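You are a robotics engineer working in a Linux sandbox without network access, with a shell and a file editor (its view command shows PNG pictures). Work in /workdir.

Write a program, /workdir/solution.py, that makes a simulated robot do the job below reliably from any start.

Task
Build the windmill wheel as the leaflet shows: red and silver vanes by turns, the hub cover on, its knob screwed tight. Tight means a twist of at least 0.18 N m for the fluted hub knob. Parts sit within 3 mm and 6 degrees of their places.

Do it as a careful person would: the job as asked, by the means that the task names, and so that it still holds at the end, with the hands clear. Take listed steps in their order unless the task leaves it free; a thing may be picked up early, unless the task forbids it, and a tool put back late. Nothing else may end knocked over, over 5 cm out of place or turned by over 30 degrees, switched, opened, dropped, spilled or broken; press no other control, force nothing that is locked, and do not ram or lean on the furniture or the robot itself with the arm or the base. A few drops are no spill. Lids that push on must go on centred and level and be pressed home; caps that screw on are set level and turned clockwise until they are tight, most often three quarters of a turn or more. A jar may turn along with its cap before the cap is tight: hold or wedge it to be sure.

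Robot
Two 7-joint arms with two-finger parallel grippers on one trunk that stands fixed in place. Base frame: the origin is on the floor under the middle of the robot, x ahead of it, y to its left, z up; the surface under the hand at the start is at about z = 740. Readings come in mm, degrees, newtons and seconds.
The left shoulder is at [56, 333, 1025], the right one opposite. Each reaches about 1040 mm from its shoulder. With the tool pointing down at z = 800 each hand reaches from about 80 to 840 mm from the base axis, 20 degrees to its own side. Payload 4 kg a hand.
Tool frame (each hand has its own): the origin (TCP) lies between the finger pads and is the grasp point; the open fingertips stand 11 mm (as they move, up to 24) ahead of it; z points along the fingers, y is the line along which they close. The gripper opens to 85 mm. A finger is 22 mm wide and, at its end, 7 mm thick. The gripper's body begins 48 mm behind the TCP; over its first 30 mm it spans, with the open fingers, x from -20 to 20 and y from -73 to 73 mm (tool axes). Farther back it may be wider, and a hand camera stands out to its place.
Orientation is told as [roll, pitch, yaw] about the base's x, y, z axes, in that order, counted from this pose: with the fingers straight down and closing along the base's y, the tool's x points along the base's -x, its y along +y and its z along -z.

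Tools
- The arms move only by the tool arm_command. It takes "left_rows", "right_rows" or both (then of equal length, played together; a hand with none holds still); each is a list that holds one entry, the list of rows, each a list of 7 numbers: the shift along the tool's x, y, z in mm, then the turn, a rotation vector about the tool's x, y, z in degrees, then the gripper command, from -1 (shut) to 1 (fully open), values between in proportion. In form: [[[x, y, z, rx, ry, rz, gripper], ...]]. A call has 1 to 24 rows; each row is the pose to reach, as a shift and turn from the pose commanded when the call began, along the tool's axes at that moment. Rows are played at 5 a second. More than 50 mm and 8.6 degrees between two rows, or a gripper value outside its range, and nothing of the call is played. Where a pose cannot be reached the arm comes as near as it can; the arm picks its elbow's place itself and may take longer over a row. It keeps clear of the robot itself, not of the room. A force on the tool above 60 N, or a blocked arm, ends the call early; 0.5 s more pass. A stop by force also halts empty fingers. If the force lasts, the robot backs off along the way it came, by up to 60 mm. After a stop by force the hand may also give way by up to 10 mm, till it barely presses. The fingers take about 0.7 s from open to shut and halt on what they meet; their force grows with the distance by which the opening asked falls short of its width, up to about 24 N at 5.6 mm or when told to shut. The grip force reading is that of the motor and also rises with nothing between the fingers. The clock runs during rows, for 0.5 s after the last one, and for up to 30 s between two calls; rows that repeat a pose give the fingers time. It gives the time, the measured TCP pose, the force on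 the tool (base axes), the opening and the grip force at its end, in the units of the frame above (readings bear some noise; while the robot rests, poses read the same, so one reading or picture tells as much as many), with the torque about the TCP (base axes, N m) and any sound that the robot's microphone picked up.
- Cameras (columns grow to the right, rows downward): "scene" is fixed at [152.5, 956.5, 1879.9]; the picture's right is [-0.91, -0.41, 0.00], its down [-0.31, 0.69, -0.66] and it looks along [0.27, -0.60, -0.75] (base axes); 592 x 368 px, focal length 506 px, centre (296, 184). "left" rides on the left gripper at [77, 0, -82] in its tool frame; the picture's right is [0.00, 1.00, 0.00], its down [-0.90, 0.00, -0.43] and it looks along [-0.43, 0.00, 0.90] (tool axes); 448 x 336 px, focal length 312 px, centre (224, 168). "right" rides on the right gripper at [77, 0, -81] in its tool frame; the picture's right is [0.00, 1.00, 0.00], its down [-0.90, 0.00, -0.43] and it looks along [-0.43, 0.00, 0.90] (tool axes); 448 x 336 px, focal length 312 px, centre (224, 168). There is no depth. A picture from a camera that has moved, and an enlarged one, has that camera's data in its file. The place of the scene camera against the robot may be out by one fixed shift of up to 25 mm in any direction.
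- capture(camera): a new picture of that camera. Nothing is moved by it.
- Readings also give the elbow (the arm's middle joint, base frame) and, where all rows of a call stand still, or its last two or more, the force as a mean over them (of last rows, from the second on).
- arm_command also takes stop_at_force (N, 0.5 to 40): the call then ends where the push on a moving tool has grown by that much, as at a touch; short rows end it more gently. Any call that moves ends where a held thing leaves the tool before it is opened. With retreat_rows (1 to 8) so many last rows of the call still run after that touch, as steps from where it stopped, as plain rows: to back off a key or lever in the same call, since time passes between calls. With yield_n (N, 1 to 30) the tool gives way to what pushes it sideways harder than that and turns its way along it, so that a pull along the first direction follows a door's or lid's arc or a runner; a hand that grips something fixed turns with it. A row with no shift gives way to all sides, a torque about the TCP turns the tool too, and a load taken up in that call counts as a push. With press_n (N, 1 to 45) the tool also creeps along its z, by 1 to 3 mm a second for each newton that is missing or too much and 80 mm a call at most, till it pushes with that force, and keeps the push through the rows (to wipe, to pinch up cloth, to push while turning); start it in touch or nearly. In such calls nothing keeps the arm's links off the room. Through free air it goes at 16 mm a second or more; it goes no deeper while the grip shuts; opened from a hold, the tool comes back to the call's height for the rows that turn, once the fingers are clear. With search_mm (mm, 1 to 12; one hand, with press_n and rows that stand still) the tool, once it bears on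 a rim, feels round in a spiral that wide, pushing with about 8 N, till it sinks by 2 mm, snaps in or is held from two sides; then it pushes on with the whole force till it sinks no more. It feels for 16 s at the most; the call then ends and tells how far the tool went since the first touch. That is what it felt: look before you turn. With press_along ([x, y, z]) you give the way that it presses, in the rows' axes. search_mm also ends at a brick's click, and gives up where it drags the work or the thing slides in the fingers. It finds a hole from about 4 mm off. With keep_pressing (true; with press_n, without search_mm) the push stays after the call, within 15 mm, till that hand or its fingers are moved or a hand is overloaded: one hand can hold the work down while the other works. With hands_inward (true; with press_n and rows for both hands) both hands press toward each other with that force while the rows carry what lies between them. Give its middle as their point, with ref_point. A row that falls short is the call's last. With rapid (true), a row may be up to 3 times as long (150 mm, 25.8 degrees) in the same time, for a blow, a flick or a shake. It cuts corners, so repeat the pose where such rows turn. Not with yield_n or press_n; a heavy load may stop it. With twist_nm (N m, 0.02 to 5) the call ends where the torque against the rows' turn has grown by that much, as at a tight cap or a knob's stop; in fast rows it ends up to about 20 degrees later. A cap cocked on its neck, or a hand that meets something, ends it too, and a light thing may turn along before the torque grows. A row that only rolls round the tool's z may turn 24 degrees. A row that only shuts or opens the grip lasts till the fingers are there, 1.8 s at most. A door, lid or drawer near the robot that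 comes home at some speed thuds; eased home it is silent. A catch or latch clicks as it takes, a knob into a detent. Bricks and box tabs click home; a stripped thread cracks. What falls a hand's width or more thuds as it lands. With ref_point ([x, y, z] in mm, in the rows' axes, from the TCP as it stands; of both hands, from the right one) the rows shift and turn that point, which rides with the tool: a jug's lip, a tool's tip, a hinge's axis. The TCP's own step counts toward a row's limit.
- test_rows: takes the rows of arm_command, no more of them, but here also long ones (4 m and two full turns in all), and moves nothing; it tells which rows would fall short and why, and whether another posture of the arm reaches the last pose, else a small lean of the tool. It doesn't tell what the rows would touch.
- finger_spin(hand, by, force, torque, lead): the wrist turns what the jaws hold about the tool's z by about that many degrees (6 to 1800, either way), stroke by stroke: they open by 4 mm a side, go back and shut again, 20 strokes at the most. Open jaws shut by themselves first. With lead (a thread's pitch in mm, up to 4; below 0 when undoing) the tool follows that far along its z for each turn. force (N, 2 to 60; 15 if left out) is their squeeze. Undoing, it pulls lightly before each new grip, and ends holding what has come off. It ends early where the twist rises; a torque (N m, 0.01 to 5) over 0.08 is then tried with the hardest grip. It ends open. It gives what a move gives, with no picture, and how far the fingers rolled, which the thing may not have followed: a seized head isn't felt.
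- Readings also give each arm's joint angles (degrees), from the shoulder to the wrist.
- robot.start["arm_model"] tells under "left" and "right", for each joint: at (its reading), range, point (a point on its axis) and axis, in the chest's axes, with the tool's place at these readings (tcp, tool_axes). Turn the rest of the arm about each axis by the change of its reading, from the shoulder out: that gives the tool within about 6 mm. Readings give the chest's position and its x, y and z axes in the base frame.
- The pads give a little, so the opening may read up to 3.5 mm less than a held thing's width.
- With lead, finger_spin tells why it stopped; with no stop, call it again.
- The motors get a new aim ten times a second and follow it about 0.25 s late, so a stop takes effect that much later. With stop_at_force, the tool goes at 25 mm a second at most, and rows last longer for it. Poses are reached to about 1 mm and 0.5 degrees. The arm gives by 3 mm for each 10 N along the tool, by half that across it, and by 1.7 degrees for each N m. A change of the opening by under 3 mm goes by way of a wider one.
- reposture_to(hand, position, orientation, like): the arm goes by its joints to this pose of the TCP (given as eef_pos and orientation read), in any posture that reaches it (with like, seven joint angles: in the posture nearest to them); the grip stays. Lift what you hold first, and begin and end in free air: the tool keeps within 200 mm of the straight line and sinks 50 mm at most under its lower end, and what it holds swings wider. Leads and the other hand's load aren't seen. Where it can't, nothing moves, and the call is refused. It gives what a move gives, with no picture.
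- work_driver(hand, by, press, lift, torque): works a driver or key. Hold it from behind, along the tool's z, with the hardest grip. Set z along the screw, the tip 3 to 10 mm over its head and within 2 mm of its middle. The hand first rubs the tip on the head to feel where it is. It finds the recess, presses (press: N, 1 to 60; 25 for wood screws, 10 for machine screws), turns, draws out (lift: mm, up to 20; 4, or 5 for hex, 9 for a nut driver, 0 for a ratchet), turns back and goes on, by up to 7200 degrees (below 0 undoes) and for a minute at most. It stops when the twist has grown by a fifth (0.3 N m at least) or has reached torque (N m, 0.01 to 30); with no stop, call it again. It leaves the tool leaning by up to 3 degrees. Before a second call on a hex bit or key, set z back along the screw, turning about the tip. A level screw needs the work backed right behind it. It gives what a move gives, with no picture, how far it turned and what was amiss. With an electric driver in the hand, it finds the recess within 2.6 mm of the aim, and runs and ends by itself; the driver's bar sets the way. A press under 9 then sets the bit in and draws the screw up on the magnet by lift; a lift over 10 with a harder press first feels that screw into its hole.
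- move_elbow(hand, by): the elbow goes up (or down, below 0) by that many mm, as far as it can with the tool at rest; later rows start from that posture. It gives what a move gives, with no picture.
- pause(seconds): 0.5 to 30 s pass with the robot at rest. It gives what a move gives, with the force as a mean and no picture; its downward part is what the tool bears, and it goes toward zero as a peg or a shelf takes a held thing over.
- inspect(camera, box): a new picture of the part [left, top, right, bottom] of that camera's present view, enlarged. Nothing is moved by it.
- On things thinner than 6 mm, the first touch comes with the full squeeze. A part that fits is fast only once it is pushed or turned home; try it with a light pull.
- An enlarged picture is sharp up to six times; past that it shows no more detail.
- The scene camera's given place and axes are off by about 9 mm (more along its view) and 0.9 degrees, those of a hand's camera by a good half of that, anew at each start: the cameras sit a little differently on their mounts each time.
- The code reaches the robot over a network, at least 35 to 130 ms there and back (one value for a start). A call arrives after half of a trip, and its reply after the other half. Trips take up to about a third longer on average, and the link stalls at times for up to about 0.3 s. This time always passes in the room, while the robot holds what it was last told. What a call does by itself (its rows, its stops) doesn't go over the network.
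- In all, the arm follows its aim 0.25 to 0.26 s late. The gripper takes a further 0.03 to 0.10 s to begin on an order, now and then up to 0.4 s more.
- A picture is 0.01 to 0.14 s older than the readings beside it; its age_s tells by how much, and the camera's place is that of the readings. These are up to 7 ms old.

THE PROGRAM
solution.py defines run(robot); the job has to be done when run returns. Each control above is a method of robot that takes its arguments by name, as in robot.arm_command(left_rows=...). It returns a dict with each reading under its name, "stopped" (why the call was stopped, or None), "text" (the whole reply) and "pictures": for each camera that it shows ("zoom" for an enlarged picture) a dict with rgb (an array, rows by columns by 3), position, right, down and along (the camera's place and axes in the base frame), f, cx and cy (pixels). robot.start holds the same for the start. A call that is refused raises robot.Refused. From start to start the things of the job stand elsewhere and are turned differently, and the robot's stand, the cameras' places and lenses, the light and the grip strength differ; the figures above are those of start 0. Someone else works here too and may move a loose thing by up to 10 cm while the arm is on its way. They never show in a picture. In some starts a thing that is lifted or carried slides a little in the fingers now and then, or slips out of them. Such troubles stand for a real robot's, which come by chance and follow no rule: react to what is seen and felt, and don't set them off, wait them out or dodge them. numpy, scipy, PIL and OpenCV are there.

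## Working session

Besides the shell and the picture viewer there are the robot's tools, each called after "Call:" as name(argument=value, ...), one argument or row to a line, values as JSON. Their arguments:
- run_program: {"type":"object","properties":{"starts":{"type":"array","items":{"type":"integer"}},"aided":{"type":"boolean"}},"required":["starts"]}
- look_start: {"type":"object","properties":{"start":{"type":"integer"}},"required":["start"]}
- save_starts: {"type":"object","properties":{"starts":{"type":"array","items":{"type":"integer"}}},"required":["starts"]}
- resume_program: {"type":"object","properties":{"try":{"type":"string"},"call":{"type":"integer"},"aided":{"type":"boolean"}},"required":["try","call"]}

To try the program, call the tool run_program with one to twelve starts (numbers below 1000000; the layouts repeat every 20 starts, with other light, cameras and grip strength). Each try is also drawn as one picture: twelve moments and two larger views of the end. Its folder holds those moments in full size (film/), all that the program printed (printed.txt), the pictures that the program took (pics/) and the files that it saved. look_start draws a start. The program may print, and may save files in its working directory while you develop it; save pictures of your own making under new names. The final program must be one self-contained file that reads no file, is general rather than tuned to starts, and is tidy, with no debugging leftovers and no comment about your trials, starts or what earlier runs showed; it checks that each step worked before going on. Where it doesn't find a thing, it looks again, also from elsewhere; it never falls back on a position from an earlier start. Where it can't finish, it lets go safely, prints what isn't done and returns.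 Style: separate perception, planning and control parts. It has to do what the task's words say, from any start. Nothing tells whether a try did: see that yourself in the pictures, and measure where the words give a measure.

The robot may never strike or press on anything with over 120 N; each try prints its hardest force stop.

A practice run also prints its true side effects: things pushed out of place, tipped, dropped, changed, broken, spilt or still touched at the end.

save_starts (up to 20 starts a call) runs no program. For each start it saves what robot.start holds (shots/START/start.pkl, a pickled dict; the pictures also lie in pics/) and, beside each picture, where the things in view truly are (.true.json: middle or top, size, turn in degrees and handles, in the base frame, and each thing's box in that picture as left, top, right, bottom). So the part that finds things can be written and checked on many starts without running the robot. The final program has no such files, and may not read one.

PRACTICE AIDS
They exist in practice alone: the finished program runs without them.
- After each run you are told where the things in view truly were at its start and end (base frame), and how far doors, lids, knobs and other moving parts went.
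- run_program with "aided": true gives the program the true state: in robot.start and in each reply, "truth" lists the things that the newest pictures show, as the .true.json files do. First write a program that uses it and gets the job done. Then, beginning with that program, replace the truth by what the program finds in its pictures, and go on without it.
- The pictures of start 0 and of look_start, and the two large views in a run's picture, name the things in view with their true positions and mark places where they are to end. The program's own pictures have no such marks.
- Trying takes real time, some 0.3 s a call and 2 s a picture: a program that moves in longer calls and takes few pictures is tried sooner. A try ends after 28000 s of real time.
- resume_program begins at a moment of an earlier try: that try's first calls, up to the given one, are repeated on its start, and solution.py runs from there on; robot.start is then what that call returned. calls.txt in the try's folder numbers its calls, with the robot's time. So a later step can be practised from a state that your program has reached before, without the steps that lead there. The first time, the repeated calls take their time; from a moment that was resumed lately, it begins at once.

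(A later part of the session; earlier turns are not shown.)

```bash
cd /workdir; cat src/5_control.py
```

```text
# =============================================================================
# Control
# =============================================================================

ROWS_PER_CALL = 23


class Setback(Exception):
    """A step did not work and may be tried again; things near `where` may have moved."""

    def __init__(self, message, where=None):
        super().__init__(message)
        self.where = where


class Link:
    """The robot and its latest readings."""

    def __init__(self, robot):
        self.robot = robot
        self.readings = dict(robot.start)

    def call(self, control, **arguments):
        try:
            reply = getattr(self.robot, control)(**arguments)
        except self.robot.Refused as refusal:
            raise Setback(f"{control} was refused: {refusal}") from refusal
        self.readings.update(reply)
        return reply


class Arm:
    """One arm with its gripper and its camera."""

    def __init__(self, link, side):
        self.link, self.side = link, side
        self.aim = self.pose  # the commanded pose, from which rows count
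        self.opening = 85.0
        self.mount = np.eye(4)  # from the camera's reported pose to its true one
        self.load = None  # the held part, in the tool frame

    def reading(self, name):
        return np.asarray(self.link.readings[f"{self.side}_{name}"], float)

    @property
    def pose(self):
        axes = Rotation.from_euler("xyz", self.reading("orientation"), degrees=True).as_matrix()
        return make_pose(self.reading("eef_pos"), axes @ np.diag([-1, 1, -1]))

    @property
    def width(self):
        return float(self.reading("gripper_width"))

    def carried(self):
        return [Thing(self.load.shape, self.pose @ self.load.pose)] if self.load else []

    def bodies(self):
        hand = Thing(hand_shape(round(max(self.width, self.opening))), np.eye(4))
        return [hand, self.load] if self.load else [hand]

    def look(self):
        picture = self.link.call("capture", camera=self.side)["pictures"][self.side]
        return View(picture, self.mount, Thing(hand_shape(round(self.width), False), self.pose))

    def play(self, poses, **options):
        """Plays poses as rows. Returns whether the arm was stopped on the way."""
        gripper = float(np.clip(self.opening / 42.5 - 1, -1, 1))
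        for first in range(0, len(poses), ROWS_PER_CALL):
            batch = poses[first:first + ROWS_PER_CALL]
            rows = [[*place(step).tolist(), *rotation_vector(step).tolist(), gripper]
                    for step in inv(self.aim) @ batch]
            reply = self.link.call("arm_command", **{f"{self.side}_rows": [rows]}, **options)
            self.aim = batch[-1]
            short = "out of reach" in reply["text"] and self.is_astray()
            if short or reply["stopped"]:
                self.aim = self.pose
            self.check_load()
            if short:
                raise Setback(f"the {self.side} hand fell short of its aim")
            if reply["stopped"]:
                return True
        return False

    def is_astray(self):
        return distance(self.aim, self.pose) > 2.5 or turn_between(self.aim, self.pose) > 1.5

    def check_load(self):
        if self.load and self.width < GRIPS[self.load.shape].width - 5:
            name, self.load = self.load.shape.name, None
            raise Setback(f"the {name} has left the {self.side} hand", place(self.pose))

    def follow(self, poses):
        """Goes through free air and comes to rest."""
        if self.play([*poses, poses[-1]]):
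            raise Setback(f"the {self.side} arm was stopped: {self.link.readings['stopped']}")
        self.aim = blend(self.aim, self.pose, 1 if self.is_astray() else 0.3)

    def line_to(self, goal, step):
        start = self.aim
        return in_rows(lambda share: blend(start, goal, share), step)

    def move(self, goal, step=20):
        self.follow(self.line_to(goal, step))

    def travel(self, goal, obstacles):
        if swivel_of(self.side, self.pose, self.reading("elbow")) > 45:
            self.link.call("move_elbow", hand=self.side, by=200)
            self.aim = self.pose
        wrist_roll = -SIDES[self.side] * self.reading("joint angles")[6]
        rows = plan_route(self.side, self.aim, goal, wrist_roll, self.bodies(), obstacles)
        if not rows:
            raise Setback(f"the {self.side} hand finds no free way")
        self.follow(rows)

    def feel_toward(self, goal, force, step=4):
        """Goes slowly until something pushes back. Returns whether something did."""
        start, way = self.aim, place(goal) - place(self.aim)
        touched = self.play([*self.line_to(goal, step), goal], stop_at_force=force)
        if touched and "on the row's line" in self.link.readings["stopped"]:
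            self.aim = blend(start, goal, (place(self.pose) - place(start)) @ way / (way @ way))
        return touched

    def press(self, poses, force, **options):
        """Plays rows while pushing straight down."""
        down = (self.aim[:3, :3].T @ -Z).tolist()
        stopped = self.play(poses, press_n=force, press_along=down, **options)
        if not stopped:
            give = 1 + 0.3 * force
            self.aim = raised(self.aim, (self.pose - self.aim)[2, 3] - give)
        return stopped

    def wiggle_in(self):
        """Feels round for the opening under the held part and pushes it in."""
        self.press([self.aim] * 10, 10, search_mm=3)
        self.aim = self.pose

    def set_opening(self, opening):
        self.opening = opening
        self.play([self.aim])

    def let_go(self):
        opening, self.load = GRIPS[self.load.shape].leaving, None
        self.set_opening(opening)

    def set_down(self):
        """Lowers the load until it bears on something and lets go. Returns it as it then lies."""
        self.feel_toward(raised(self.aim, TABLE - 3 - lowest_point(self.carried())), 3, step=5)
        part, = self.carried()
        self.let_go()
        return part

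    def clear_pose(self, tool, height=CLEAR_HEIGHT):
        """The pose, raised until the hand and its load are above a height."""
        placed = [Thing(body.shape, tool @ body.pose) for body in self.bodies()]
        return raised(tool, max(height - lowest_point(placed), 0))

    def rise(self, height=CLEAR_HEIGHT):
        goal = self.clear_pose(self.aim, height)
        if distance(goal, self.aim) > 3:
            self.move(goal, 12)

    def twist_about(self, point):
        """The mean torque with which a vertical axis resists a clockwise turn."""
        torques = []
        for _ in range(4):
            self.link.call("pause", seconds=0.5)
            lever = (place(self.pose) - point) / 1000
            torques.append(self.reading("torque") + np.cross(lever, self.reading("contact_force")))
        return np.mean(torques, axis=0)[2]
```

```bash
cd /workdir; cat src/6_job.py; cat dev/hook.py; cat dev/build.sh dev/brief.sh dev/ctx.sh dev/patch.py
```

```text
# =============================================================================
# The job
# =============================================================================

TRIES = 10  # setbacks that one step may have
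SURVEY_HEIGHT = 450
TIGHT = 0.3  # well over the 0.18 N m asked, as the torque readings are noisy


class Job:
    def __init__(self, robot):
        link = Link(robot)
        self.arms = {side: Arm(link, side) for side in SIDES}
        self.scene = Scene()
        self.hint = None  # where a part was last known before it went missing
        self.screwing_plans = []  # those tried so far

    def steps(self):
        """The leaflet's steps in their order, between getting ready and the last check."""
        vanes = [f"{shape.name} {number}" for shape in VANES for number in (1, 2, 3, 4)]
        return [("finding the wheel frame", self.find_frame),
                *((f"setting up the {side} camera", partial(self.set_up_camera, side))
                  for side in SIDES),
                ("finding the parts", self.survey),
                *((name, partial(self.mount_parts, count)) for count, name in enumerate(vanes, 1)),
                ("checking the vanes", self.check_vanes),
                ("the hub cover", partial(self.mount_parts, 9)),
                ("setting the knob on", partial(self.mount_parts, 10)),
                ("screwing the knob tight", self.screw_knob),
                ("the last check", self.check_wheel)]

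    def attempt(self, step):
        for _ in range(TRIES):
            try:
                step()
                return True
            except Setback as setback:
                print("Setback:", setback)
                if setback.where is not None:
                    self.hint = setback.where
                    self.scene.forget_near(setback.where)
                self.free_hands()
        return False

    # ---- moving about

    def send(self, side, goal):
        """Sends one arm to a pose, with the other one out of its way."""
        self.park(other_side(side))
        arm = self.arms[side]
        arm.rise()
        arm.travel(goal, self.scene.things())
        return arm

    def park(self, side):
        arm = self.arms[side]
        if distance(arm.pose, rest_pose(side)) > 10:
            arm.rise()
            arm.travel(rest_pose(side), self.scene.things())

    def free_hands(self):
        """Sets down what is still held and lifts both hands clear."""
        for arm in self.arms.values():
            with suppress(Setback):
                if arm.load:
                    self.lay_down(arm)
            with suppress(Setback):
                if arm.load:
                    arm.set_down()
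                elif arm.opening < arm.width - 3:
                    arm.set_opening(arm.width + 8)
                arm.rise()

    def withdraw(self):
        for side in SIDES:
            with suppress(Setback):
                self.park(side)

    # ---- looking

    def view_from(self, side, pose):
        self.arms[side].rise()
        self.arms[side].opening = 85
        return self.send(side, pose).look()

    def close_view(self, side, tool, thing, aside=0):
        return self.view_from(side, viewing_pose(self.scene, side, tool, thing, aside))

    def overhead_views(self, spots, height=SURVEY_HEIGHT, **wishes):
        for spot in spots:
            if plan := plan_look(self.scene, spot, height, **wishes):
                yield self.view_from(*plan)

    def around_wheel(self, xs, ys):
        return place(self.scene.wheel.pose) + grid(xs, ys, [0])

    def find_frame(self):
        spots = [(600, 0), (600, 200), (600, -200), (450, 0), (700, 0)]
        for view in self.overhead_views(spots):
            if sighting := find_wheel(view, WHEEL, UNCALIBRATED):
                yaw = wrap(yaw_of(sighting.pose), WHEEL.period)
                self.scene.wheel = Thing(WHEEL, level_pose((*sighting.pose[:2, 3], TABLE), yaw))
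                behind = self.overhead_views(self.around_wheel([130], [0, 120, -120]))
                self.note_leaflet(itertools.chain([view], behind))
                return
        raise Setback("the wheel frame is not to be seen")

    def note_leaflet(self, views):
        if sighting := next(filter(None, map(find_leaflet, views)), None):
            self.scene.leaflet = Thing(LEAFLET, sighting.pose)

    def set_up_camera(self, side):
        wheel = self.scene.wheel
        views, poses, mount = [], [], np.eye(4)
        overhead = self.overhead_views(self.around_wheel([0], [0]), sides=[side])
        near = (self.view_from(side, tool) for tool in calibration_poses(side, wheel))
        for view in itertools.chain(overhead, near):
            view.pose = view.reported @ mount
            if sighting := find_wheel(view, WHEEL, UNCALIBRATED):
                views.append(view)
                poses.append(turned_like(sighting.pose, wheel.pose, WHEEL.period))
                mount, wheel.pose, error = calibrate(views, poses)
        if len(views) < 3 or error > 0.5:
            raise Setback(f"the {side} camera's pictures of the wheel frame do not agree")
        self.arms[side].mount = mount
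        views[0].pose = views[0].reported @ mount
        self.note_leaflet(views[:1])

    def survey(self):
        for view in self.overhead_views(self.around_wheel([0], [-330, 0, 260, 470])):
            self.scene.take_in(view)

    def look_for(self, shape):
        """Looks for a missing part: first where it was lost, then all over the table."""
        near, self.hint = [] if self.hint is None else [self.hint], None
        everywhere = self.around_wheel([-70, 110], [-400, -200, 0, 200, 400, 550])
        for view in itertools.chain(self.overhead_views(near, 380), self.overhead_views(near, 300, facing=0),
                                    self.overhead_views(sorted(everywhere, key=lambda spot: spot[1]), 380, facing=0)):
            self.scene.take_in(view)
            if not self.scene.is_missing(shape):
                return
        if not self.scene.lying(shape):
            raise Setback(f"a {shape.name} is not to be found")

    def follow_wheel(self, view, in_front=()):
        if not self.scene.track_wheel(view, in_front):
            raise Setback("the wheel frame is not seen where it was")

    def regain_wheel(self):
        views = self.overhead_views(self.around_wheel([-20], [0, 120, -120]))
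        if self.scene.wheel_lost and not any(map(self.scene.locate_wheel, views)):
            raise Setback("the wheel frame is not to be found")

    # ---- taking and placing

    def mount_parts(self, count):
        """Mounts parts in the leaflet's order until so many sit in the wheel."""
        while len(self.scene.filled_seats()) < count:
            transfer = self.choose_transfer(next(filter(self.scene.open_seats, PARTS)))
            arm = self.arms[transfer.side]
            self.take(arm, transfer.part, self.reach_for(arm, transfer.part, transfer.hold))
            if not transfer.seat:
                raise Setback(f"the {transfer.part.shape.name} first has to lie elsewhere")
            self.insert(arm, transfer.seat)
            seated = Thing(transfer.seat.shape, self.scene.pose_of(transfer.seat))
            self.check_seats([transfer.seat], self.close_view(arm.side, arm.pose, seated))

    def choose_transfer(self, shape):
        if self.scene.is_missing(shape):
            self.look_for(shape)
        self.regain_wheel()
        if transfer := plan_transfer(self.scene, shape):
            return transfer
        raise Setback(f"no {shape.name} can be gripped", self.scene.lying(shape)[0].middle)

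    def reach_for(self, arm, part, hold):
        """Measures the part from two places on the way to it. Returns the pose that grips it."""
        def grasp(*views):
            if views and not self.scene.track_part(views, part):
                raise Setback(f"the {part.shape.name} does not lie where it was seen before")
            choice = taking_choice(self.scene, arm.side, part, hold)
            if choice is NO_CHOICE:
                raise Setback(f"the {part.shape.name} cannot be gripped as planned")
            return choice.tool

        self.hint = part.middle
        first = self.close_view(arm.side, grasp(), part, aside=35)
        arm.opening = GRIPS[part.shape].taking + 16
        arm.move(raised(grasp(first), 32))
        return taking_pose(part.shape, grasp(first, arm.look()))

    def take(self, arm, part, tool):
        shape, grip = part.shape, GRIPS[part.shape]
        arm.opening = grip.taking
        arm.move(raised(tool, 24))
        if arm.feel_toward(tool, 5) and distance(arm.pose, tool) > 3:
            raise Setback(f"the fingers met something above the {shape.name}", part.middle)
        arm.set_opening(0)
        if abs(arm.width - grip.width) > 3:
            raise Setback(f"the fingers shut to {arm.width:.0f} mm at the {shape.name}", part.middle)
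        self.scene.lift_off(part)
        arm.load = Thing(shape, settled_in_fingers(shape, inv(arm.pose) @ part.pose))
        arm.rise()

    def lay_down(self, arm):
        arm.rise()
        tool = plan_resting(self.scene, arm.side, *arm.carried(), inv(arm.load.pose))
        if tool is None:
            raise Setback(f"there is no bare place for the {arm.load.shape.name}")
        self.scene.loose.append(self.send(arm.side, arm.clear_pose(tool)).set_down())

    def line_up(self, arm, seat):
        """Holds the part over its seat and measures both. Returns the tool pose that seats it."""
        scene, load = self.scene, arm.load
        for _ in range(4):
            choice = leaving_choice(arm.side, seat.shape, inv(load.pose), scene.pose_of(seat), scene.things())
            if choice is NO_CHOICE:
                break
            in_seat = inv(scene.pose_of(seat)) @ choice.part
            view = self.send(arm.side, arm.clear_pose(choice.tool)).look()
            measured = measure_load(view, arm.pose, load)
            if measured is None:
                raise Setback(f"the {seat.shape.name} cannot be made out in the fingers")
            load.pose = measured
            self.follow_wheel(view, arm.carried())
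            home = scene.pose_of(seat) @ in_seat @ inv(load.pose)
            if level_distance(arm.pose, home) < 15 and turn_between(arm.pose, home) < 8:
                return home
        raise Setback(f"the {seat.shape.name} cannot be brought over its seat")

    def insert(self, arm, seat):
        def way_left():
            return arm.pose[2, 3] - home[2, 3]

        play = min(seat.entry / 2, 4)
        for _ in range(3):
            home = self.line_up(arm, seat)
            arm.move(raised(home, max(way_left(), seat.entry + 6)))
            if not arm.feel_toward(raised(home, seat.entry + 5), 5, step=5):
                arm.feel_toward(raised(home, -10), 5, step=3)
            if 0.6 * play < way_left() < seat.entry + 4:
                arm.wiggle_in()
            if -7 < way_left() < play:
                arm.let_go()
                seat.filled = True
                arm.rise(CLEAR_HEIGHT + 15)
                return
        raise Setback(f"the {seat.shape.name} does not go home")

    # ---- checking

    def wheel_views(self, *taken):
        """Pictures in which the wheel is measured: first those at hand, then new ones."""
        yield from filter(self.scene.track_wheel, taken)
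        for aside in (0, 70, -70):
            self.regain_wheel()
            views = self.overhead_views(self.around_wheel([-15], [aside]), 360)
            yield from filter(self.scene.track_wheel, views)

    def misplaced(self, seats, *taken):
        """The seats whose parts no picture shows in place."""
        for view in self.wheel_views(*taken):
            seats = [seat for seat in seats if not self.scene.shows_seated(view, seat)]
            if not seats:
                break
        return seats

    def check_seats(self, seats, *taken):
        """Has every part that is not in its seat mounted anew."""
        for seat in (wrong := self.misplaced(seats, *taken)):
            seat.filled = False
        if wrong:
            where = place(self.scene.pose_of(wrong[0]))
            raise Setback(f"a {wrong[0].shape.name} does not sit right", where)

    def check_vanes(self):
        self.mount_parts(8)
        self.check_seats(self.scene.filled_seats())

    def check_wheel(self):
        if wrong := self.misplaced(self.scene.seats):
            raise Setback("not seen in place: " + ", ".join(seat.shape.name for seat in wrong))

    # ---- the knob

    def screw_knob(self):
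        scene = self.scene
        self.regain_wheel()
        plan = plan_screwing(scene, self.screwing_plans)
        if not plan:
            raise Setback("the hands cannot both reach the wheel")
        self.screwing_plans.append(plan)
        turner, holder = self.arms[plan.turner], self.arms[plan.holder]
        rest = scene.wheel.pose @ plan.rest

        def wheel_now():
            self.follow_wheel(turner.look(), [Thing(hand_shape(0), holder.pose)])
            if distance(scene.wheel.pose @ plan.rest, rest) > 8:
                raise Setback("the wheel frame has moved")
            return scene.wheel.pose

        turner.opening, holder.opening = 60, 0
        self.send(plan.turner, raised(scene.wheel.pose @ plan.grip, 50))
        wheel_now()
        holder.travel(raised(rest, 45) @ shift(0, 0, -70), scene.things())
        try:
            holder.move(raised(rest, 35))
            self.hold_frame(holder, wheel_now() @ plan.rest)
            wheel = wheel_now()
            self.tighten(turner, wheel @ plan.grip, place(wheel), plan.stroke)
        finally:
            turner.set_opening(GRIPS[KNOB].leaving)
            turner.rise(CLEAR_HEIGHT + 30)
            holder.rise(TABLE + 45)
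            holder.move(holder.aim @ shift(0, 0, -70))
            self.park(plan.holder)
        scene.seats[-1].offset = shift(0, 0, KNOB_SEAT)
        self.misplaced(scene.seats[-1:], turner.look())

    def hold_frame(self, arm, rest):
        arm.move(raised(rest, 25))
        arm.feel_toward(raised(rest, -7), 4)
        if abs(arm.pose[2, 3] - rest[2, 3]) > 4:
            raise Setback("the fingers did not come down on the ring")
        arm.press([arm.aim] * 5, 15, keep_pressing=True)

    def tighten(self, arm, grip, axis, stroke):
        """Turns the knob clockwise, stroke by stroke, until it resists with the twist asked."""
        def arc(start, end, step):
            angles = np.linspace(start, end, int(abs(end - start) / step) + 2)[1:]
            return [turn_about(axis, -angle * Z) @ grip for angle in angles]

        def angle_now():
            return wrap(facing_of(grip) - facing_of(arm.pose))

        arm.opening = GRIPS[KNOB].leaving
        arm.move(raised(grip, 35))
        if arm.feel_toward(grip, 5) and distance(arm.pose, grip) > 3:
            raise Setback("the fingers met something above the knob")
        free_run = 360 * (THREAD_START - KNOB_SEAT) / THREAD_PITCH
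        for turned in np.arange(0, 1.6 * free_run, stroke):
            arm.set_opening(0)
            if abs(arm.width - GRIPS[KNOB].width) > 3:
                raise Setback(f"the fingers shut to {arm.width:.0f} mm at the knob")
            if arm.press(arc(0, stroke, 6), 4, twist_nm=0.25):
                for pose in arc(angle_now(), stroke + 5, 4):
                    if arm.twist_about(axis) >= TIGHT:
                        return
                    arm.play([pose])
            arm.set_opening(GRIPS[KNOB].leaving)
            arm.follow(arc(angle_now(), 0, 7.5))
        raise Setback("the knob does not tighten")


def run(robot):
    job = Job(robot)
    steps = job.steps()
    while steps and job.attempt(steps[0][1]):
        steps.pop(0)
    job.withdraw()
    if steps:
        print("Not done:", "; ".join(name for name, _ in steps))
    else:
        print("The windmill wheel is built and its knob is tight.")


# ---------------- development hook (not part of the final file) ----------------
import pickle, sys, traceback, time as _time
np.set_printoptions(precision=2, suppress=True, linewidth=200, legacy="1.25")
_S = dict(n=0, calls=0, job=None, truth=None)
_NAMES = {'windmill wheel frame': WHEEL, 'red windmill vane': RED_VANE, 'silver windmill vane': SILVER_VANE,
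          'windmill hub cover': COVER, 'fluted hub knob': KNOB, 'windmill leaflet': LEAFLET}
_CENTRE = {WHEEL: (0, 0, 31.4), RED_VANE: (43.9, 0, 12.2), SILVER_VANE: (43.9, 0, 12.2), COVER: (0, 0, 10),
           KNOB: (0, 0, 12), LEAFLET: (96, 0, 132.5)}
def _txt(p): return f'{place(p).round(1)} yaw {yaw_of(p):.1f} tilt {tilt_of(p):.1f}'
def _vs(shape, pose):
    shape = shape if shape in _CENTRE else WHEEL
    c = apply(pose, _CENTRE[shape])
    ts = [t for t in _S['truth'] or [] if _NAMES.get(t['name']) is shape]
    if not ts: return f'{shape.name} {_txt(pose)}'
    t = min(ts, key=lambda t: norm(c - t['centre']))
    dy = wrap(yaw_of(pose) - t['yaw'] - 90 * (shape is LEAFLET), shape.period) if shape.period else 0
    return f"{shape.name} {_txt(pose)} ERR {(c - t['centre']).round(1)} dyaw {dy:.1f} true tilt {t['tilt']}"
def _wrap(owner, name, after):
    old = owner[name] if isinstance(owner, dict) else getattr(owner, name)
    def new(*a, **k):
        r = old(*a, **k); after(r, *a, **k); return r
    owner.__setitem__(name, new) if isinstance(owner, dict) else setattr(owner, name, new)
def _state():
    j = _S['job']; sc = j.scene
    return dict(wheel=sc.wheel and sc.wheel.pose, leaflet=sc.leaflet and sc.leaflet.pose,
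                loose=[(p.shape.name, p.pose) for p in sc.loose], filled=[s.filled for s in sc.seats],
                offsets=[s.offset for s in sc.seats], table=sc.landmarks[::20], bare=np.packbits(sc.bare),
                mounts={s: a.mount for s, a in j.arms.items()}, openings={s: a.opening for s, a in j.arms.items()},
                loads={s: a.load and (a.load.shape.name, a.load.pose) for s, a in j.arms.items()})
def _call(r, link, control, **k):
    _S['calls'] += 1
    if 'truth' in r: _S['truth'] = r['truth']
    f = sys._getframe(2); names = []
    while f and f.f_code.co_name not in ('attempt', 'run'):
        if f.f_code.co_name not in ('new', 'play', 'look', '<genexpr>', 'follow'): names.append(f.f_code.co_name)
        f = f.f_back
    where = '<'.join(names[:3]); R = link.readings
    if control == 'capture':
        side = k['camera']; a = _S['job'].arms[side]
        p = dict(r['pictures'][side]); p['png'] = cv2.imencode('.png', np.asarray(p.pop('rgb'), np.uint8))[1].tobytes()
        pickle.dump(dict(pic=p, side=side, tool=a.pose, width=a.width, truth=r.get('truth'), where=where, call=_S['calls'], **_state()),
                    open(f"v{_S['n']:03d}.pkl", 'wb'))
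        print(f"[{_S['calls']}] view {_S['n']} {side} {where}"); _S['n'] += 1
    elif control == 'arm_command':
        side = 'left' if 'left_rows' in k else 'right'; a = _S['job'].arms[side]
        extra = [l[:150] for l in r['text'].split('\n') if not l.startswith(('left_', 'right_', 'chest', 'time', 'left joints', 'right joints'))]
        print(f"[{_S['calls']}] {R['time']:.0f}s {side[0]} {where} n{len(k[side + '_rows'][0])} {place(a.pose)} f{facing_of(a.pose):.0f} l{norm(lean_of(a.pose)):.0f} w{a.width} F{a.reading('contact_force').round(1)} sw{swivel_of(side, a.pose, a.reading('elbow')):.0f} q{a.reading('joint angles').round().astype(int)}", *extra)
    elif control != 'pause': print(f"[{_S['calls']}]", control, k, r['stopped'], [l[:150] for l in r['text'].split('\n') if not l.startswith(('left_', 'right_', 'chest', 'time', 'left joints', 'right joints'))])
_wrap(Link, 'call', _call)
_wrap(Job, 'line_up', lambda r, *a: print('      HOME', place(r)))
_wrap(Job, '__init__', lambda r, j, robot: _S.update(job=j, n=0, calls=0))
_wrap(Scene, 'track_wheel', lambda r, sc, *a, **k: print('      WHEEL', r, _vs(WHEEL, sc.wheel.pose), _S.get('last')))
_wrap(globals(), 'fit', lambda r, *a, **k: _S.update(last=(round(r.support, 2), r.count)))
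_wrap(globals(), 'best_fit', lambda r, *a, **k: print(f'      FIT {sys._getframe(2).f_code.co_name} {r.support:.2f}/{r.count}', _vs(r.shape, r.pose)))
_wrap(Arm, 'twist_about', lambda r, *a: print('      TWIST', round(r, 3)))
_wrap(globals(), 'find_parts', lambda r, *a, **k: [print(f'      SEEN {s.support:.2f}/{s.count}', _vs(s.shape, s.pose)) for s in r])
for _n in ('find_leaflet', 'find_wheel'):
    _wrap(globals(), _n, lambda r, *a, _n=_n, **k: print('      ', _n, r and f'{r.support:.2f}/{r.count} ' + _vs(r.shape, r.pose)))
_wrap(globals(), 'calibrate', lambda r, *a, **k: print('      CAL', place(r[0]), rotation_vector(r[0]), round(r[2], 2), _vs(WHEEL, r[1])))
_run = run
def run(robot):
    t0 = _time.process_time()
    try: _run(robot)
    except Exception: traceback.print_exc(file=sys.stdout)
    print('\n' * 30, ' ' * 2000, file=sys.stdout); print('cpu', round(_time.process_time() - t0), 'views', _S['n'])
#!/bin/bash
cd /workdir
cat src/[1-6]_*.py > solution.py
if [ -n "$1" ]; then cat dev/hook.py >> solution.py; shift; for f in "$@"; do cat $f >> solution.py; done; fi
python -c "import solution" && wc -l solution.py; rm -rf __pycache__
#!/bin/bash
# brief.sh run_dir : the telling lines of a log
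grep -E "Setback|FIT|TWIST|WHEEL False|stopped|heard|Not done|built|Error|Trace|cpu|out of reach" $1/printed.txt | sed -E 's/the force on the tool changed.*/FORCE/; s/; the commanded pose.*//; s/<mount_parts//; s/ +/ /g' | cut -c1-${2:-170}
#!/bin/bash
# ctx.sh run pattern before after [width]
grep -B$3 -A$4 -m${6:-1} -E "$2" /workdir/runs/$1/printed.txt | sed -E 's/ +/ /g; s/ sw[0-9]+ q\[[^]]*\]//; s/<screw_knob//; s/<mount_parts//; s/stops so far: [0-9]+//; s/stopped in row ([0-9]+) \([a-z]+ hand\): /STOP\1 /; s/the force on the tool changed.*/FORCE/; s/; the commanded pose.*//; s/view_from<close_view<//; s/wheel frame //' | cut -c1-${5:-170}
import re
def sub(f,a,b,n=1):
    s=open(f).read()
    assert s.count(a)>=1,(f,a)
    assert n==0 or s.count(a)==n,(f,a,s.count(a))
    open(f,'w').write(s.replace(a,b))
def between(f,a,b,new):
    s=open(f).read();i=s.index(a);j=s.index(b,i) if b else len(s)
    open(f,'w').write(s[:i]+new+s[j:])
G,M,P,L,C,J=[f'/workdir/src/{n}.py' for n in ('1_geometry','2_models','3_perception','4_planning','5_control','6_job')]
```

```bash
cd /workdir; for s in 1 3 6 7 8 9; do echo "== $s"; grep -E "Setback|Not done|built|Error|Trace|cpu|heard" runs/016_start$s/printed.txt | cut -c1-160; grep -c TWIST runs/016_start$s/printed.txt; grep TWIST runs/016_start$s/printed.txt | awk '{printf "%s ", $2}'; echo; done
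```

```text
== 1
The windmill wheel is built and its knob is tight.
cpu 26 views 60
10
-0.08 0.112 0.153 0.155 0.167 0.231 0.204 0.258 0.252 0.303 
== 3
Setback: the knob does not lie where it was seen before
Setback: the knob does not lie where it was seen before
The windmill wheel is built and its knob is tight.
cpu 29 views 65
36
-0.056 0.132 0.12 0.122 0.112 0.145 0.084 0.167 0.135 0.165 0.135 0.274 0.202 0.233 0.222 0.156 0.162 0.056 0.117 -0.032 0.045 0.153 0.283 0.266 0.26 0.206 0.123 0.212 0.187 0.035 -0.14 0.121 -0.066 0.103 0.247 0.369 
== 6
The windmill wheel is built and its knob is tight.
cpu 25 views 59
5
-0.037 0.115 0.156 0.198 0.312 
== 7
Setback: the hub cover does not lie where it was seen before
The windmill wheel is built and its knob is tight.
cpu 26 views 62
7
-0.065 0.118 0.115 0.09 0.138 0.243 0.34 
== 8
The windmill wheel is built and its knob is tight.
cpu 32 views 60
43
-0.073 0.113 0.141 0.203 0.193 0.202 0.212 0.154 0.14 0.073 0.16 0.095 -0.04 0.119 0.094 0.111 0.104 0.165 0.121 0.126 0.212 0.152 0.047 0.027 0.096 -0.113 -0.092 -0.066 0.158 -0.13 0.114 0.087 0.212 0.203 0.208 0.211 0.209 0.194 0.152 0.153 0.102 0.229 0.324 
== 9
Setback: the silver vane does not lie where it was seen before
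Setback: the hub cover does not lie where it was seen before
The windmill wheel is built and its knob is tight.
cpu 39 views 76
22
-0.079 0.13 0.149 0.155 0.215 0.23 0.192 0.216 0.189 0.187 0.206 0.187 0.234 0.202 0.237 0.186 0.253 0.277 0.271 0.263 0.196 0.325 
```

```bash
cd /workdir; dev/ctx.sh 016_start8 "TWIST" 3 110 150 | cut -c1-150
```

```text
[291] 608s l tighten n19 [510.4 -34.6 824.8] f31 l0 w46.5 F[-0.2 0.2 0.4]
[292] 609s l set_opening<tighten n1 [510.2 -32.7 825.5] f31 l0 w31.2 F[-1.7 3.5 2.5]
[293] 611s l press<tighten n23 [510.4 -33.6 825.5] f6 l0 w31.2 F[2.1 0.6 0.5] STOP5 the torque grew by the amount asked
 TWIST -0.073
[298] 616s l tighten n1 [510.4 -33.7 825.5] f3 l0 w31.2 F[0.5 1.9 1.5]
 TWIST 0.113
[303] 621s l tighten n1 [510.4 -33.7 825.4] f-1 l0 w31.2 F[0.9 2.4 0.9]
 TWIST 0.141
[308] 626s l tighten n1 [510.2 -33.9 825.4] f-5 l0 w31.2 F[1.2 3.3 2.2]
 TWIST 0.203
[313] 631s l tighten n1 [510.2 -33.9 825.3] f-9 l0 w31.2 F[1.1 3. 0.8]
 TWIST 0.193
[318] 636s l tighten n1 [509.9 -34. 825.2] f-13 l1 w31.8 F[ 0.8 2.1 -0.7]
 TWIST 0.202
[323] 642s l tighten n1 [509.9 -34. 824.7] f-17 l0 w31.8 F[-0.1 4.2 -0.8]
 TWIST 0.212
[328] 647s l tighten n1 [509.6 -33.8 824.5] f-21 l0 w31.8 F[-0.6 3.5 1.2]
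 TWIST 0.154
[333] 652s l tighten n1 [510. -34. 824.3] f-25 l0 w31.8 F[-0.3 3.6 0.5]
 TWIST 0.14
[338] 657s l tighten n1 [510.1 -34.2 824.4] f-29 l0 w31.7 F[2.3 2.2 0.7]
 TWIST 0.073
[343] 662s l tighten n1 [510.6 -34.7 824.4] f-33 l0 w31.7 F[ 0.3 -1.2 0.1]
 TWIST 0.16
[348] 667s l tighten n1 [510. -34.5 824.3] f-37 l0 w32.3 F[0.2 0.7 0.4]
 TWIST 0.095
[353] 673s l tighten n1 [509.9 -34.3 824.5] f-41 l0 w32.3 F[-0.7 0.3 -1.6]
 TWIST -0.04
[358] 678s l tighten n1 [510.8 -34. 825.3] f-45 l0 w31.5 F[ 0.8 2.2 -2.9]
 TWIST 0.119
[363] 683s l tighten n1 [510.5 -33.9 824.8] f-49 l0 w31.5 F[-0.2 0.7 -2.2]
 TWIST 0.094
[368] 688s l tighten n1 [510.8 -34.3 825.5] f-53 l0 w32.0 F[ 2.1 0. -2.1]
 TWIST 0.111
[373] 693s l tighten n1 [511.5 -33.7 824.5] f-57 l0 w32.0 F[ 1.4 1.4 -1.1]
 TWIST 0.104
[378] 698s l tighten n1 [511.1 -33.7 824.4] f-61 l0 w31.8 F[1.6 2.7 0.7]
 TWIST 0.165
[383] 704s l tighten n1 [510.9 -34.1 825.1] f-65 l0 w31.1 F[ 1.2 1.5 -2.2]
 TWIST 0.121
[388] 709s l tighten n1 [511.4 -33.6 824.7] f-69 l0 w31.0 F[ 2.1 1.3 -0.5]
 TWIST 0.126
[393] 714s l tighten n1 [510.7 -33.2 825. ] f-72 l0 w31.3 F[1.3 1.5 0. ]
 TWIST 0.212
[398] 720s l tighten n1 [510.9 -34. 825.3] f-77 l0 w31.6 F[ 3.3 2.4 -0.1]
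 TWIST 0.152
[403] 724s l tighten n1 [510.9 -34.3 824.9] f-81 l0 w32.0 F[2.4 1.9 0.2]
 TWIST 0.047
[408] 730s l tighten n1 [510.7 -33.6 824.5] f-85 l0 w32.0 F[ 2.7 0.7 -0.9]
 TWIST 0.027
[413] 735s l tighten n1 [510.7 -33.9 824.5] f-89 l0 w32.0 F[3.4 1.8 1. ]
 TWIST 0.096
[418] 740s l tighten n1 [510.5 -33.6 824.5] f-93 l0 w31.7 F[2.4 0.3 0. ]
 TWIST -0.113
[423] 745s l tighten n1 [510.5 -34.6 824.7] f-97 l0 w31.4 F[2.1 0. 0.3]
 TWIST -0.092
[428] 750s l tighten n1 [510.5 -34.5 824.8] f-101 l0 w30.8 F[ 0.8 2. -0.4]
 TWIST -0.066
[433] 755s l tighten n1 [510.4 -34.5 824.9] f-104 l0 w31.3 F[ 0.3 0.8 -0.1]
 TWIST 0.158
[438] 760s l tighten n1 [510.3 -34.1 824.6] f-108 l0 w31.7 F[ 0.5 0. -0.4]
[439] 761s l set_opening<tighten n1 [510.1 -34.2 824.9] f-109 l0 w46.0 F[ 1.2 -0.6 -0.6]
[440] 766s l tighten n20 [509.8 -34.2 825.5] f31 l0 w46.0 F[0.1 0.2 1.2]
[441] 767s l set_opening<tighten n1 [509.2 -33.6 825.2] f31 l0 w32.3 F[-1.1 2. -0.5]
[442] 768s l press<tighten n23 [509.4 -33.7 824.4] f29 l0 w31.5 F[-1. 1.5 0.4] STOP2 the torque grew by the amount asked
 TWIST -0.13
[447] 773s l tighten n1 [509.8 -33.4 824.5] f26 l0 w31.5 F[-2.2 4.2 0.2]
 TWIST 0.114
[452] 778s l tighten n1 [509. -33.5 824.4] f22 l0 w31.2 F[-1. 2.7 -0.2]
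 TWIST 0.087
[457] 783s l tighten n1 [510.7 -33.1 824.9] f19 l0 w30.9 F[-0.6 3.9 0. ]
 TWIST 0.212
[462] 788s l tighten n1 [510.3 -32.9 824.6] f15 l0 w31.3 F[ 1. 3.1 -0.6]
 TWIST 0.203
[467] 793s l tighten n1 [510.5 -32.6 824.8] f11 l0 w31.6 F[-0.3 4.8 -0.2]
 TWIST 0.208
[472] 798s l tighten n1 [509.5 -32.3 824.5] f7 l0 w31.6 F[-0.9 4.3 0.1]
 TWIST 0.211
[477] 803s l tighten n1 [509.5 -31.8 824.5] f3 l0 w32.1 F[-1.2 5.5 0.2]
 TWIST 0.209
[482] 808s l tighten n1 [510.2 -31.5 825.2] f-2 l0 w32.1 F[-1.4 7.2 0.8]
 TWIST 0.194
[487] 814s l tighten n1 [509.8 -30.5 824.6] f-5 l0 w31.7 F[-4. 7.6 0. ]
 TWIST 0.152
[492] 818s l tighten n1 [510. -30.3 825.2] f-9 l0 w31.7 F[-1.6 7.9 -0.2]
 TWIST 0.153
[497] 824s l tighten n1 [510.5 -29.9 824.8] f-13 l0 w31.5 F[-0.7 8.3 0.5]
 TWIST 0.102
[502] 829s l tighten n1 [510.1 -29.4 824.8] f-17 l0 w30.9 F[-0.7 7.3 -0.1]
 TWIST 0.229
[507] 834s l tighten n1 [512. -29. 824.7] f-20 l0 w31.0 F[ 1.5 7.4 -0.3]
 TWIST 0.324
[512] 840s l set_opening n1 [511.6 -29.2 825.1] f-21 l0 w45.8 F[ 0.4 0.6 -0.3]
[513] 842s l move<rise n5 [509.7 -34.7 865.6] f-22 l0 w45.8 F[ 0.5 -0.6 0.4]
[514] 843s r move<rise n5 [ 558.4 -146.5 805.9] f23 l36 w0.4 F[ 0.8 -0.4 -0.9]
[515] 845s r move n5 [ 576.2 -184.7 862.2] f23 l36 w0.4 F[ 0.3 0.8 -0.3]
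[516] 848s r travel<park n11 [ 401.4 -522.2 957.9] f0 l0 w0.4 F[-0.5 0.2 -0.4]
[517] view 58 left screw_knob
 WHEEL True [520.1 -32.1 740. ] yaw -3.7 tilt 0.0 ERR [ 1.1 -0.1 0.4] dyaw 0.3 true tilt 0 (0.62, 100)
 FIT <genexpr> 0.95/48 knob [520.4 -32.1 791.1] yaw -1.5 tilt 0.0 ERR [ 1.4 -0.1 -0.9] dyaw -0.5 true tilt 0
 FIT <genexpr> 0.98/48 knob [519.5 -31.7 789.9] yaw -1.3 tilt 1.3 ERR [ 0.8 0.2 -2.1] dyaw -0.3 true tilt 0
[518] 852s l travel<park<send n16 [396.5 518.8 958.3] f0 l0 w45.8 F[0.4 0.4 0.5]
[519] 856s r travel<send<view_from n14 [505.4 -65. 991.6] f90 l25 w84.5 F[-1.6 -0.7 -0.9]
[520] view 59 right view_from<overhead_views<wheel_views
 WHEEL True [518.2 -31.9 740. ] yaw -3.4 tilt 0.0 ERR [-0.8 0.1 0.4] dyaw 0.6 true tilt 0 (0.76, 201)
 FIT <genexpr> 0.89/77 silver vane [563.5 -34. 747.7] yaw -3.2 tilt 0.6 ERR [-0.5 0.5 -0.5] dyaw 0.8 true tilt 0
 FIT <genexpr> 0.91/77 silver vane [564.5 -34. 745.1] yaw -3.2 tilt 0.7 ERR [ 0.4 0.5 -3. ] dyaw 0.8 true tilt 0
 FIT <genexpr> 0.95/78 red vane [552.3 -1.3 748. ] yaw 41.6 tilt 0.0 ERR [-0.9 -0.1 0.2] dyaw 0.6 true tilt 0
 FIT <genexpr> 0.94/78 red vane [552.1 -1.3 748.2] yaw 41.7 tilt 0.6 ERR [-1.1 -0.3 0.6] dyaw 0.7 true tilt 0
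 FIT <genexpr> 0.88/79 silver vane [520.1 13.7 747.7] yaw 86.2 tilt 0.8 ERR [-1.9 -0.4 -0.6] dyaw 0.2 true tilt 0
 FIT <genexpr> 0.91/78 silver vane [520.1 14.4 746.5] yaw 86.4 tilt 1.9 ERR [-1.9 0.5 -2.6] dyaw 0.4 true tilt 0
 FIT <genexpr> 0.95/79 red vane [487.6 2. 748. ] yaw 130.8 tilt 0.0 ERR [-1.1 -0.7 0.3] dyaw -0.2 true tilt 0
 FIT <genexpr> 0.94/79 red vane [487.6 1.9 748.4] yaw 130.8 tilt 0.1 ERR [-1. -0.8 0.6] dyaw -0.2 true tilt 0
 FIT <genexpr> 0.88/79 silver vane [473. -29.5 747.7] yaw 176.4 tilt 0.6 ERR [-1. -0.7 -0.6] dyaw 0.4 true tilt 0
```

```bash
cd /workdir; dev/ctx.sh 016_start8 "hold_frame" 3 16 200 ; ls runs/016_start8; cat dev/moves.py; python dev/moves.py 16.8 | tail -8
```

```text
[220] 404s r move n5 [ 559.9 -147.1 805.9] f23 l36 w0.4 F[-0.5 -0.3 0.4]
[221] view 56 left wheel_now
 WHEEL True [509.9 -34.1 740. ] yaw 0.7 tilt 0.0 ERR [ 0.9 -0.1 0.4] dyaw -0.3 true tilt 0 (0.82, 118)
[222] 405s r move<hold_frame n2 [ 559.4 -147.2 796.4] f23 l36 w0.4 F[-0.4 -0.4 -0.3]
[223] 408s r feel_toward<hold_frame n9 [ 558.6 -146.4 769.8] f23 l36 w0.4 F[-0.5 -1.7 0. ] STOP9 FORCE
[224] 409s r press<hold_frame n5 [ 558.6 -146.4 769.7] f23 l37 w0.4 F[-4.3 -2.7 14.8]
[225] view 57 left wheel_now
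 WHEEL True [510. -34.2 740. ] yaw 0.7 tilt 0.0 ERR [ 1. -0.2 0.4] dyaw -0.3 true tilt 0 (0.85, 109)
[226] 410s l move<tighten n2 [509.1 -33.8 861.3] f30 l0 w46.4 F[ 0.1 -0.7 0.1]
[227] 413s l feel_toward<tighten n10 [509.8 -33.3 824.6] f30 l0 w46.4 F[-0.8 0.2 -0.5]
[228] 414s l set_opening<tighten n1 [509.6 -33.4 824.9] f30 l0 w31.0 F[ 0.8 -1.2 -0.4]
[229] 419s l press<tighten n23 [508.7 -34.4 824.4] f-104 l0 w31.0 F[-1.6 -0.3 3.6]
[230] 420s l set_opening<tighten n1 [509.2 -33.1 821.9] f-104 l0 w45.9 F[ 0. -0.1 -0.1]
[231] 425s l tighten n20 [509.7 -32.6 824.4] f31 l0 w45.9 F[ 0.2 -0.7 0.1]
[232] 426s l set_opening<tighten n1 [509.5 -33.2 825. ] f31 l0 w31.8 F[ 2.2 -0.9 0.8]
[233] 431s l press<tighten n23 [508.8 -34.3 824.4] f-105 l0 w31.8 F[-1.1 -0.7 3.7]
[234] 433s l set_opening<tighten n1 [508.5 -34.2 824.5] f-104 l0 w46.5 F[-0.3 -1.4 0.5]
[235] 437s l tighten n20 [509.5 -33.3 825.1] f31 l0 w46.5 F[ 0.2 1. -0.4]
[236] 438s l set_opening<tighten n1 [509.5 -33.2 825.1] f31 l0 w31.0 F[ 2.5 -1. 0.1]
[237] 444s l press<tighten n23 [508.8 -34.3 824.6] f-105 l0 w31.0 F[-0.8 0.3 3.4]
calls.txt
film
film.png
pics
printed.txt
solution.py
v000.pkl
v001.pkl
v002.pkl
v003.pkl
v004.pkl
v005.pkl
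v006.pkl
v007.pkl
v008.pkl
v009.pkl
v010.pkl
v011.pkl
v012.pkl
v013.pkl
v014.pkl
v015.pkl
v016.pkl
v017.pkl
v018.pkl
v019.pkl
v020.pkl
v021.pkl
v022.pkl
v023.pkl
v024.pkl
v025.pkl
v026.pkl
v027.pkl
v028.pkl
v029.pkl
v030.pkl
v031.pkl
v032.pkl
v033.pkl
v034.pkl
v035.pkl
v036.pkl
v037.pkl
v038.pkl
v039.pkl
v040.pkl
v041.pkl
v042.pkl
v043.pkl
v044.pkl
v045.pkl
v046.pkl
v047.pkl
v048.pkl
v049.pkl
v050.pkl
v051.pkl
v052.pkl
v053.pkl
v054.pkl
v055.pkl
v056.pkl
v057.pkl
v058.pkl
v059.pkl
exec(open('/workdir/dev/common.py').read())
r=sys.argv[1];last={}
for n in range(nviews(r)):
    d=rec(r,n)
    for t in d['truth'] or []:
        if 'vane' in t['name'] and 'tray' not in t['name']: continue
        c=np.array([*t['centre'],t['yaw'],t['tilt']])
        if t['name'] not in last or np.abs(c-last[t['name']][1]).max()>2.5: print(n,d['call'],d['where'][:30],t['name'],c,'was',last.get(t['name']))
        last[t['name']]=(n,c)
19 56 reach_for<mount_parts flameless votive [775. 780. 772.   0.   0.] was None
49 191 line_up<insert<mount_parts windmill hub cover [508. -33. 822.  25.   0.] was (48, array([ 599., -316.,  754.,   -6.,    0.]))
50 198 view_from<close_view<mount_par windmill hub cover [511. -33. 782.  24.   0.] was (49, array([508., -33., 822.,  25.,   0.]))
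53 209 line_up<insert<mount_parts fluted hub knob [509. -32. 827.  46.   1.] was (52, array([730., 227., 752., 103.,   0.]))
54 216 view_from<close_view<mount_par fluted hub knob [509. -34. 811.  45.   0.] was (53, array([509., -32., 827.,  46.,   1.]))
58 517 screw_knob windmill wheel frame [519. -32. 771.  -4.   0.] was (57, array([509., -34., 771.,   1.,   0.]))
58 517 screw_knob windmill hub cover [520. -32. 782.  20.   0.] was (57, array([510., -34., 782.,  25.,   0.]))
58 517 screw_knob fluted hub knob [519. -32. 804.  -1.   0.] was (57, array([509., -34., 811.,  45.,   0.]))
```

```bash
cd /workdir; ls runs; for s in 2 12 5 11; do echo "== 013 $s"; grep TWIST runs/013_start$s/printed.txt | awk '{printf "%s ", $2}'; echo; done; cat dev/x_knob.py; ls runs/008*; tail -60 runs/008*/printed.txt | cut -c1-200
```

```text
002_start4
003_start8
004_start8
005_start4
006_start4
007_start4
008_start4
009_start2
010_start0
010_start12
010_start2
011_start0
011_start12
011_start2
012_start0
013_start11
013_start12
013_start2
013_start5
014_start4
015_start0
016_start1
016_start3
016_start6
016_start7
016_start8
016_start9
== 013 2
-0.03 0.08 0.116 0.142 0.254 0.161 0.261 0.309 
== 013 12
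-0.072 0.03 0.024 0.009 0.027 -0.043 0.141 0.196 0.266 0.323 
== 013 5
-0.038 0.073 0.122 -0.056 0.103 0.154 0.119 0.189 0.222 0.31 
== 013 11
-0.032 0.025 0.077 0.102 0.122 0.126 0.14 0.188 0.171 0.204 0.233 0.174 0.272 0.309 

def run(robot):
    job = Job(robot); A = job.arms['left']; link = A.link
    A.opening = 85
    t = [t for t in robot.capture(camera='left')['truth'] if 'knob' in t['name']][0]; print(t)
    c = np.array(t['centre'], float); face = bearing(c - SHOULDERS['left'])
    for k, lean in enumerate((25, 0, 60, 80)):
        tool = tool_pose(c, face) @ turn(lean * Y) @ shift(-15, 0, -60 - (lean > 50) * 150)
        A.travel(tool, []); A.look()
        v = A.look(); u = v.project(c[None], np.eye(4))[0]; h = 28 * v.scale_at(c)
        p = robot.inspect(camera='left', box=[int(u[0]-h), int(u[1]-h), int(u[0]+h), int(u[1]+h)])['pictures']['zoom']
        cv2.imwrite(f'z{k}.png', cv2.resize(np.asarray(p['rgb'], np.uint8), (480, 480))[..., ::-1])
a0.pkl
a0.png
a1.pkl
a1.png
a2.pkl
a2.png
a3.pkl
a3.png
calls.txt
film
film.png
pics
printed.txt
r0.pkl
r0.png
r1.pkl
r1.png
r2.pkl
r2.png
solution.py
     knob [574.0, 63.0, 804.0] -152.0 0 [792.0, 816.0]
     frame [574.0, 63.0, 771.0] -15.0 0 [740.0, 803.0]
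left [574.1  63.4 828.8] [  0.2   0.1 -79.4] [1.0, 0.5, -0.5] [0.05, -0.11, 0.45] 30.9 389.4 R [-1.1, -2.2, 14.9] []
     knob [574.0, 63.0, 804.0] -154.0 0 [792.0, 816.0]
     frame [574.0, 63.0, 771.0] -15.0 0 [740.0, 803.0]
left [574.1  63.5 828.8] [  0.2   0.  -81.3] [-0.4, -0.3, 3.2] [0.08, -0.11, 0.43] 30.9 390.5 R [-1.7, -1.6, 14.6] []
     knob [574.0, 63.0, 804.0] -156.0 0 [792.0, 816.0]
     frame [574.0, 63.0, 771.0] -15.0 0 [740.0, 803.0]
left [574.1  63.6 828.8] [  0.2   0.1 -83.2] [1.1, 0.5, 0.0] [0.07, -0.11, 0.45] 31.1 391.5 R [-2.2, -1.6, 15.6] []
     knob [574.0, 63.0, 804.0] -157.0 0 [792.0, 816.0]
     frame [574.0, 63.0, 771.0] -15.0 0 [740.0, 803.0]
left [574.3  63.6 828.8] [  0.3   0.1 -85.1] [-1.0, 2.2, 0.9] [-0.03, 0.07, 0.5] 31.1 392.6 R [-2.3, -1.0, 15.5] []
     knob [574.0, 63.0, 804.0] -158.0 0 [792.0, 816.0]
     frame [574.0, 63.0, 771.0] -15.0 0 [740.0, 803.0]
left [574.6  63.5 828.9] [  0.3   0.1 -87.2] [0.7, -0.2, -0.8] [0.08, -0.03, 0.53] 31.1 393.6 R [-2.6, -0.9, 14.8] []
     knob [574.0, 63.0, 804.0] -160.0 0 [792.0, 816.0]
     frame [574.0, 63.0, 771.0] -15.0 0 [740.0, 803.0]
left [574.6  63.6 828.9] [  0.3   0.2 -89.1] [2.5, 0.2, -0.5] [-0.02, 0.03, 0.53] 31.1 394.7 R [-1.4, -1.2, 14.8] []
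     knob [574.0, 63.0, 804.0] -161.0 0 [792.0, 816.0]
     frame [574.0, 63.0, 771.0] -15.0 0 [740.0, 803.0]
left [574.8  63.6 828.9] [  0.3   0.2 -90.9] [2.6, -0.3, -0.2] [-0.02, -0.16, 0.64] 31.1 395.7 R [-2.5, -1.1, 14.4] []
     knob [575.0, 63.0, 804.0] -162.0 0 [792.0, 816.0]
     frame [575.0, 63.0, 771.0] -15.0 0 [740.0, 803.0]
left [574.9  63.8 828.9] [  0.3   0.2 -93. ] [1.9, -0.4, -0.2] [0.12, 0.3, 0.52] 31.1 396.8 R [-1.6, -1.5, 14.8] []
     knob [575.0, 63.0, 804.0] -164.0 0 [792.0, 816.0]
     frame [575.0, 63.0, 771.0] -15.0 0 [740.0, 803.0]
left [575.   63.8 828.8] [  0.3   0.2 -94.8] [2.3, -0.2, -0.2] [-0.04, 0.07, 0.71] 31.8 397.8 R [-1.8, -1.2, 14.5] []
     knob [575.0, 63.0, 804.0] -165.0 0 [792.0, 816.0]
     frame [575.0, 62.0, 771.0] -16.0 0 [740.0, 803.0]
left [575.   64.  828.8] [  0.4   0.3 -97.1] [2.5, 0.2, 0.0] [-0.03, -0.2, 0.56] 31.8 398.9 R [-1.0, -1.4, 16.2] []
     knob [575.0, 62.0, 804.0] -165.0 0 [792.0, 816.0]
     frame [575.0, 62.0, 771.0] -16.0 0 [740.0, 803.0]
left [575.1  63.7 828.8] [  0.4   0.  -98.9] [3.2, 0.5, 0.4] [-0.05, -0.22, 0.55] 31.8 400.0 R [-1.9, -1.3, 15.5] []
     knob [575.0, 62.0, 804.0] -166.0 0 [792.0, 816.0]
     frame [575.0, 62.0, 771.0] -16.0 0 [740.0, 803.0]
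left [575.   63.3 828.8] [   0.5    0.2 -101.1] [3.7, -1.0, 0.4] [-0.03, -0.34, 0.5] 32.2 401.0 R [-2.1, -1.7, 15.7] []
     knob [575.0, 62.0, 804.0] -166.0 0 [792.0, 816.0]
     frame [575.0, 62.0, 771.0] -16.0 0 [740.0, 803.0]
left [575.1  63.5 828.8] [   0.4    0.2 -103.3] [4.7, -1.2, -0.1] [-0.06, -0.06, 0.5] 32.2 402.1 R [-2.6, -1.3, 15.6] []
     knob [575.0, 62.0, 804.0] -166.0 0 [792.0, 816.0]
     frame [575.0, 62.0, 771.0] -16.0 0 [740.0, 803.0]
left [575.1  63.6 828.6] [   0.3    0.1 -105.5] [4.2, 1.7, 0.2] [-0.01, 0.0, 0.36] 32.2 403.1 R [-2.1, -2.0, 15.6] []
     knob [575.0, 63.0, 804.0] -166.0 0 [792.0, 816.0]
     frame [575.0, 63.0, 771.0] -16.0 0 [740.0, 803.0]
left [575.3  63.8 828.5] [   0.4    0.2 -107.4] [3.2, 1.5, 0.9] [0.06, -0.01, 0.42] 32.2 404.2 R [-2.7, -0.6, 14.3] []
     knob [575.0, 63.0, 804.0] -166.0 0 [792.0, 816.0]
     frame [575.0, 63.0, 771.0] -16.0 0 [740.0, 803.0]
left [575.3  63.8 828.5] [   0.4    0.5 -109.3] [5.4, 1.0, 0.1] [-0.02, -0.11, 0.45] 32.2 405.3 R [-2.7, -1.4, 16.6] []
     knob [575.0, 63.0, 804.0] -166.0 0 [792.0, 816.0]
     frame [575.0, 63.0, 771.0] -16.0 0 [740.0, 803.0]
left [575.3  63.6 828.5] [   0.4    0.2 -111.3] [3.7, -0.1, 0.5] [0.13, 0.09, 0.28] 32.2 406.3 R [-2.0, -0.8, 14.3] []
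     knob [575.0, 63.0, 804.0] -167.0 0 [792.0, 816.0]
     frame [575.0, 63.0, 771.0] -16.0 0 [740.0, 803.0]
left [575.1  63.4 828.6] [   0.4    0.3 -113.4] [2.5, 0.0, -0.2] [-0.01, -0.26, 0.27] 31.6 407.4 R [-1.5, -1.9, 14.7] []
     knob [575.0, 63.0, 804.0] -167.0 0 [792.0, 816.0]
     frame [575.0, 63.0, 771.0] -16.0 0 [740.0, 803.0]
left [573.7  63.2 828.7] [   0.2    0.3 -114.2] [1.1, 0.24, -0.02] [0.04, 0.02, 0.0] 47.4 408.4 R [-2.0, -1.1, 14.9] []
left move [573.7  63.2 888.7] None err [-0.2  0.3  0.7] [-0.   0.   0.1] [59.0, 62.2, 77.9, 72.2, -59.9, 87.6, -56.2] [-0.2, 0.4, 0.3] 47.4 410.3
right [499.5 -32.3 773.1] [   0.4   40.8 -128.2] [-1.49, -1.21, 14.65] [0.05, -0.07, -0.01] 0.1 411.6 R [-1.3, -1.1, 15.0] []
right move [499.5 -32.3 813.1] None err [-0.6 -0.8 -6.9] [-0.3  0.6 -0.1] [-8.1, 51.6, -46.6, 125.3, -28.2, -25.2, 67.0] [0.9, -0.6, 0.0] 0.1 413.8
```

```bash
cd /workdir; sed -n 285,312p runs/016_start8/calls.txt | cut -c1-260; tail -5 runs/016_start8/printed.txt | cut -c1-200
```

```text
285 589.4 s arm_command
286 590.8 s arm_command
287 595.4 s arm_command
288 596.6 s arm_command
289 601.8 s arm_command
290 603.2 s arm_command
291 607.5 s arm_command
292 608.7 s arm_command
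293 611.0 s arm_command
294 612.0 s pause
295 613.1 s pause
296 614.2 s pause
297 615.3 s pause
298 616.1 s arm_command
299 617.1 s pause
300 618.2 s pause
301 619.3 s pause
302 620.4 s pause
303 621.1 s arm_command
304 622.2 s pause
305 623.3 s pause
306 624.4 s pause
307 625.4 s pause
308 626.2 s arm_command
309 627.3 s pause
310 628.3 s pause
311 629.4 s pause
312 630.5 s pause



                                                                                                                                                                                                        
cpu 32 views 60
```

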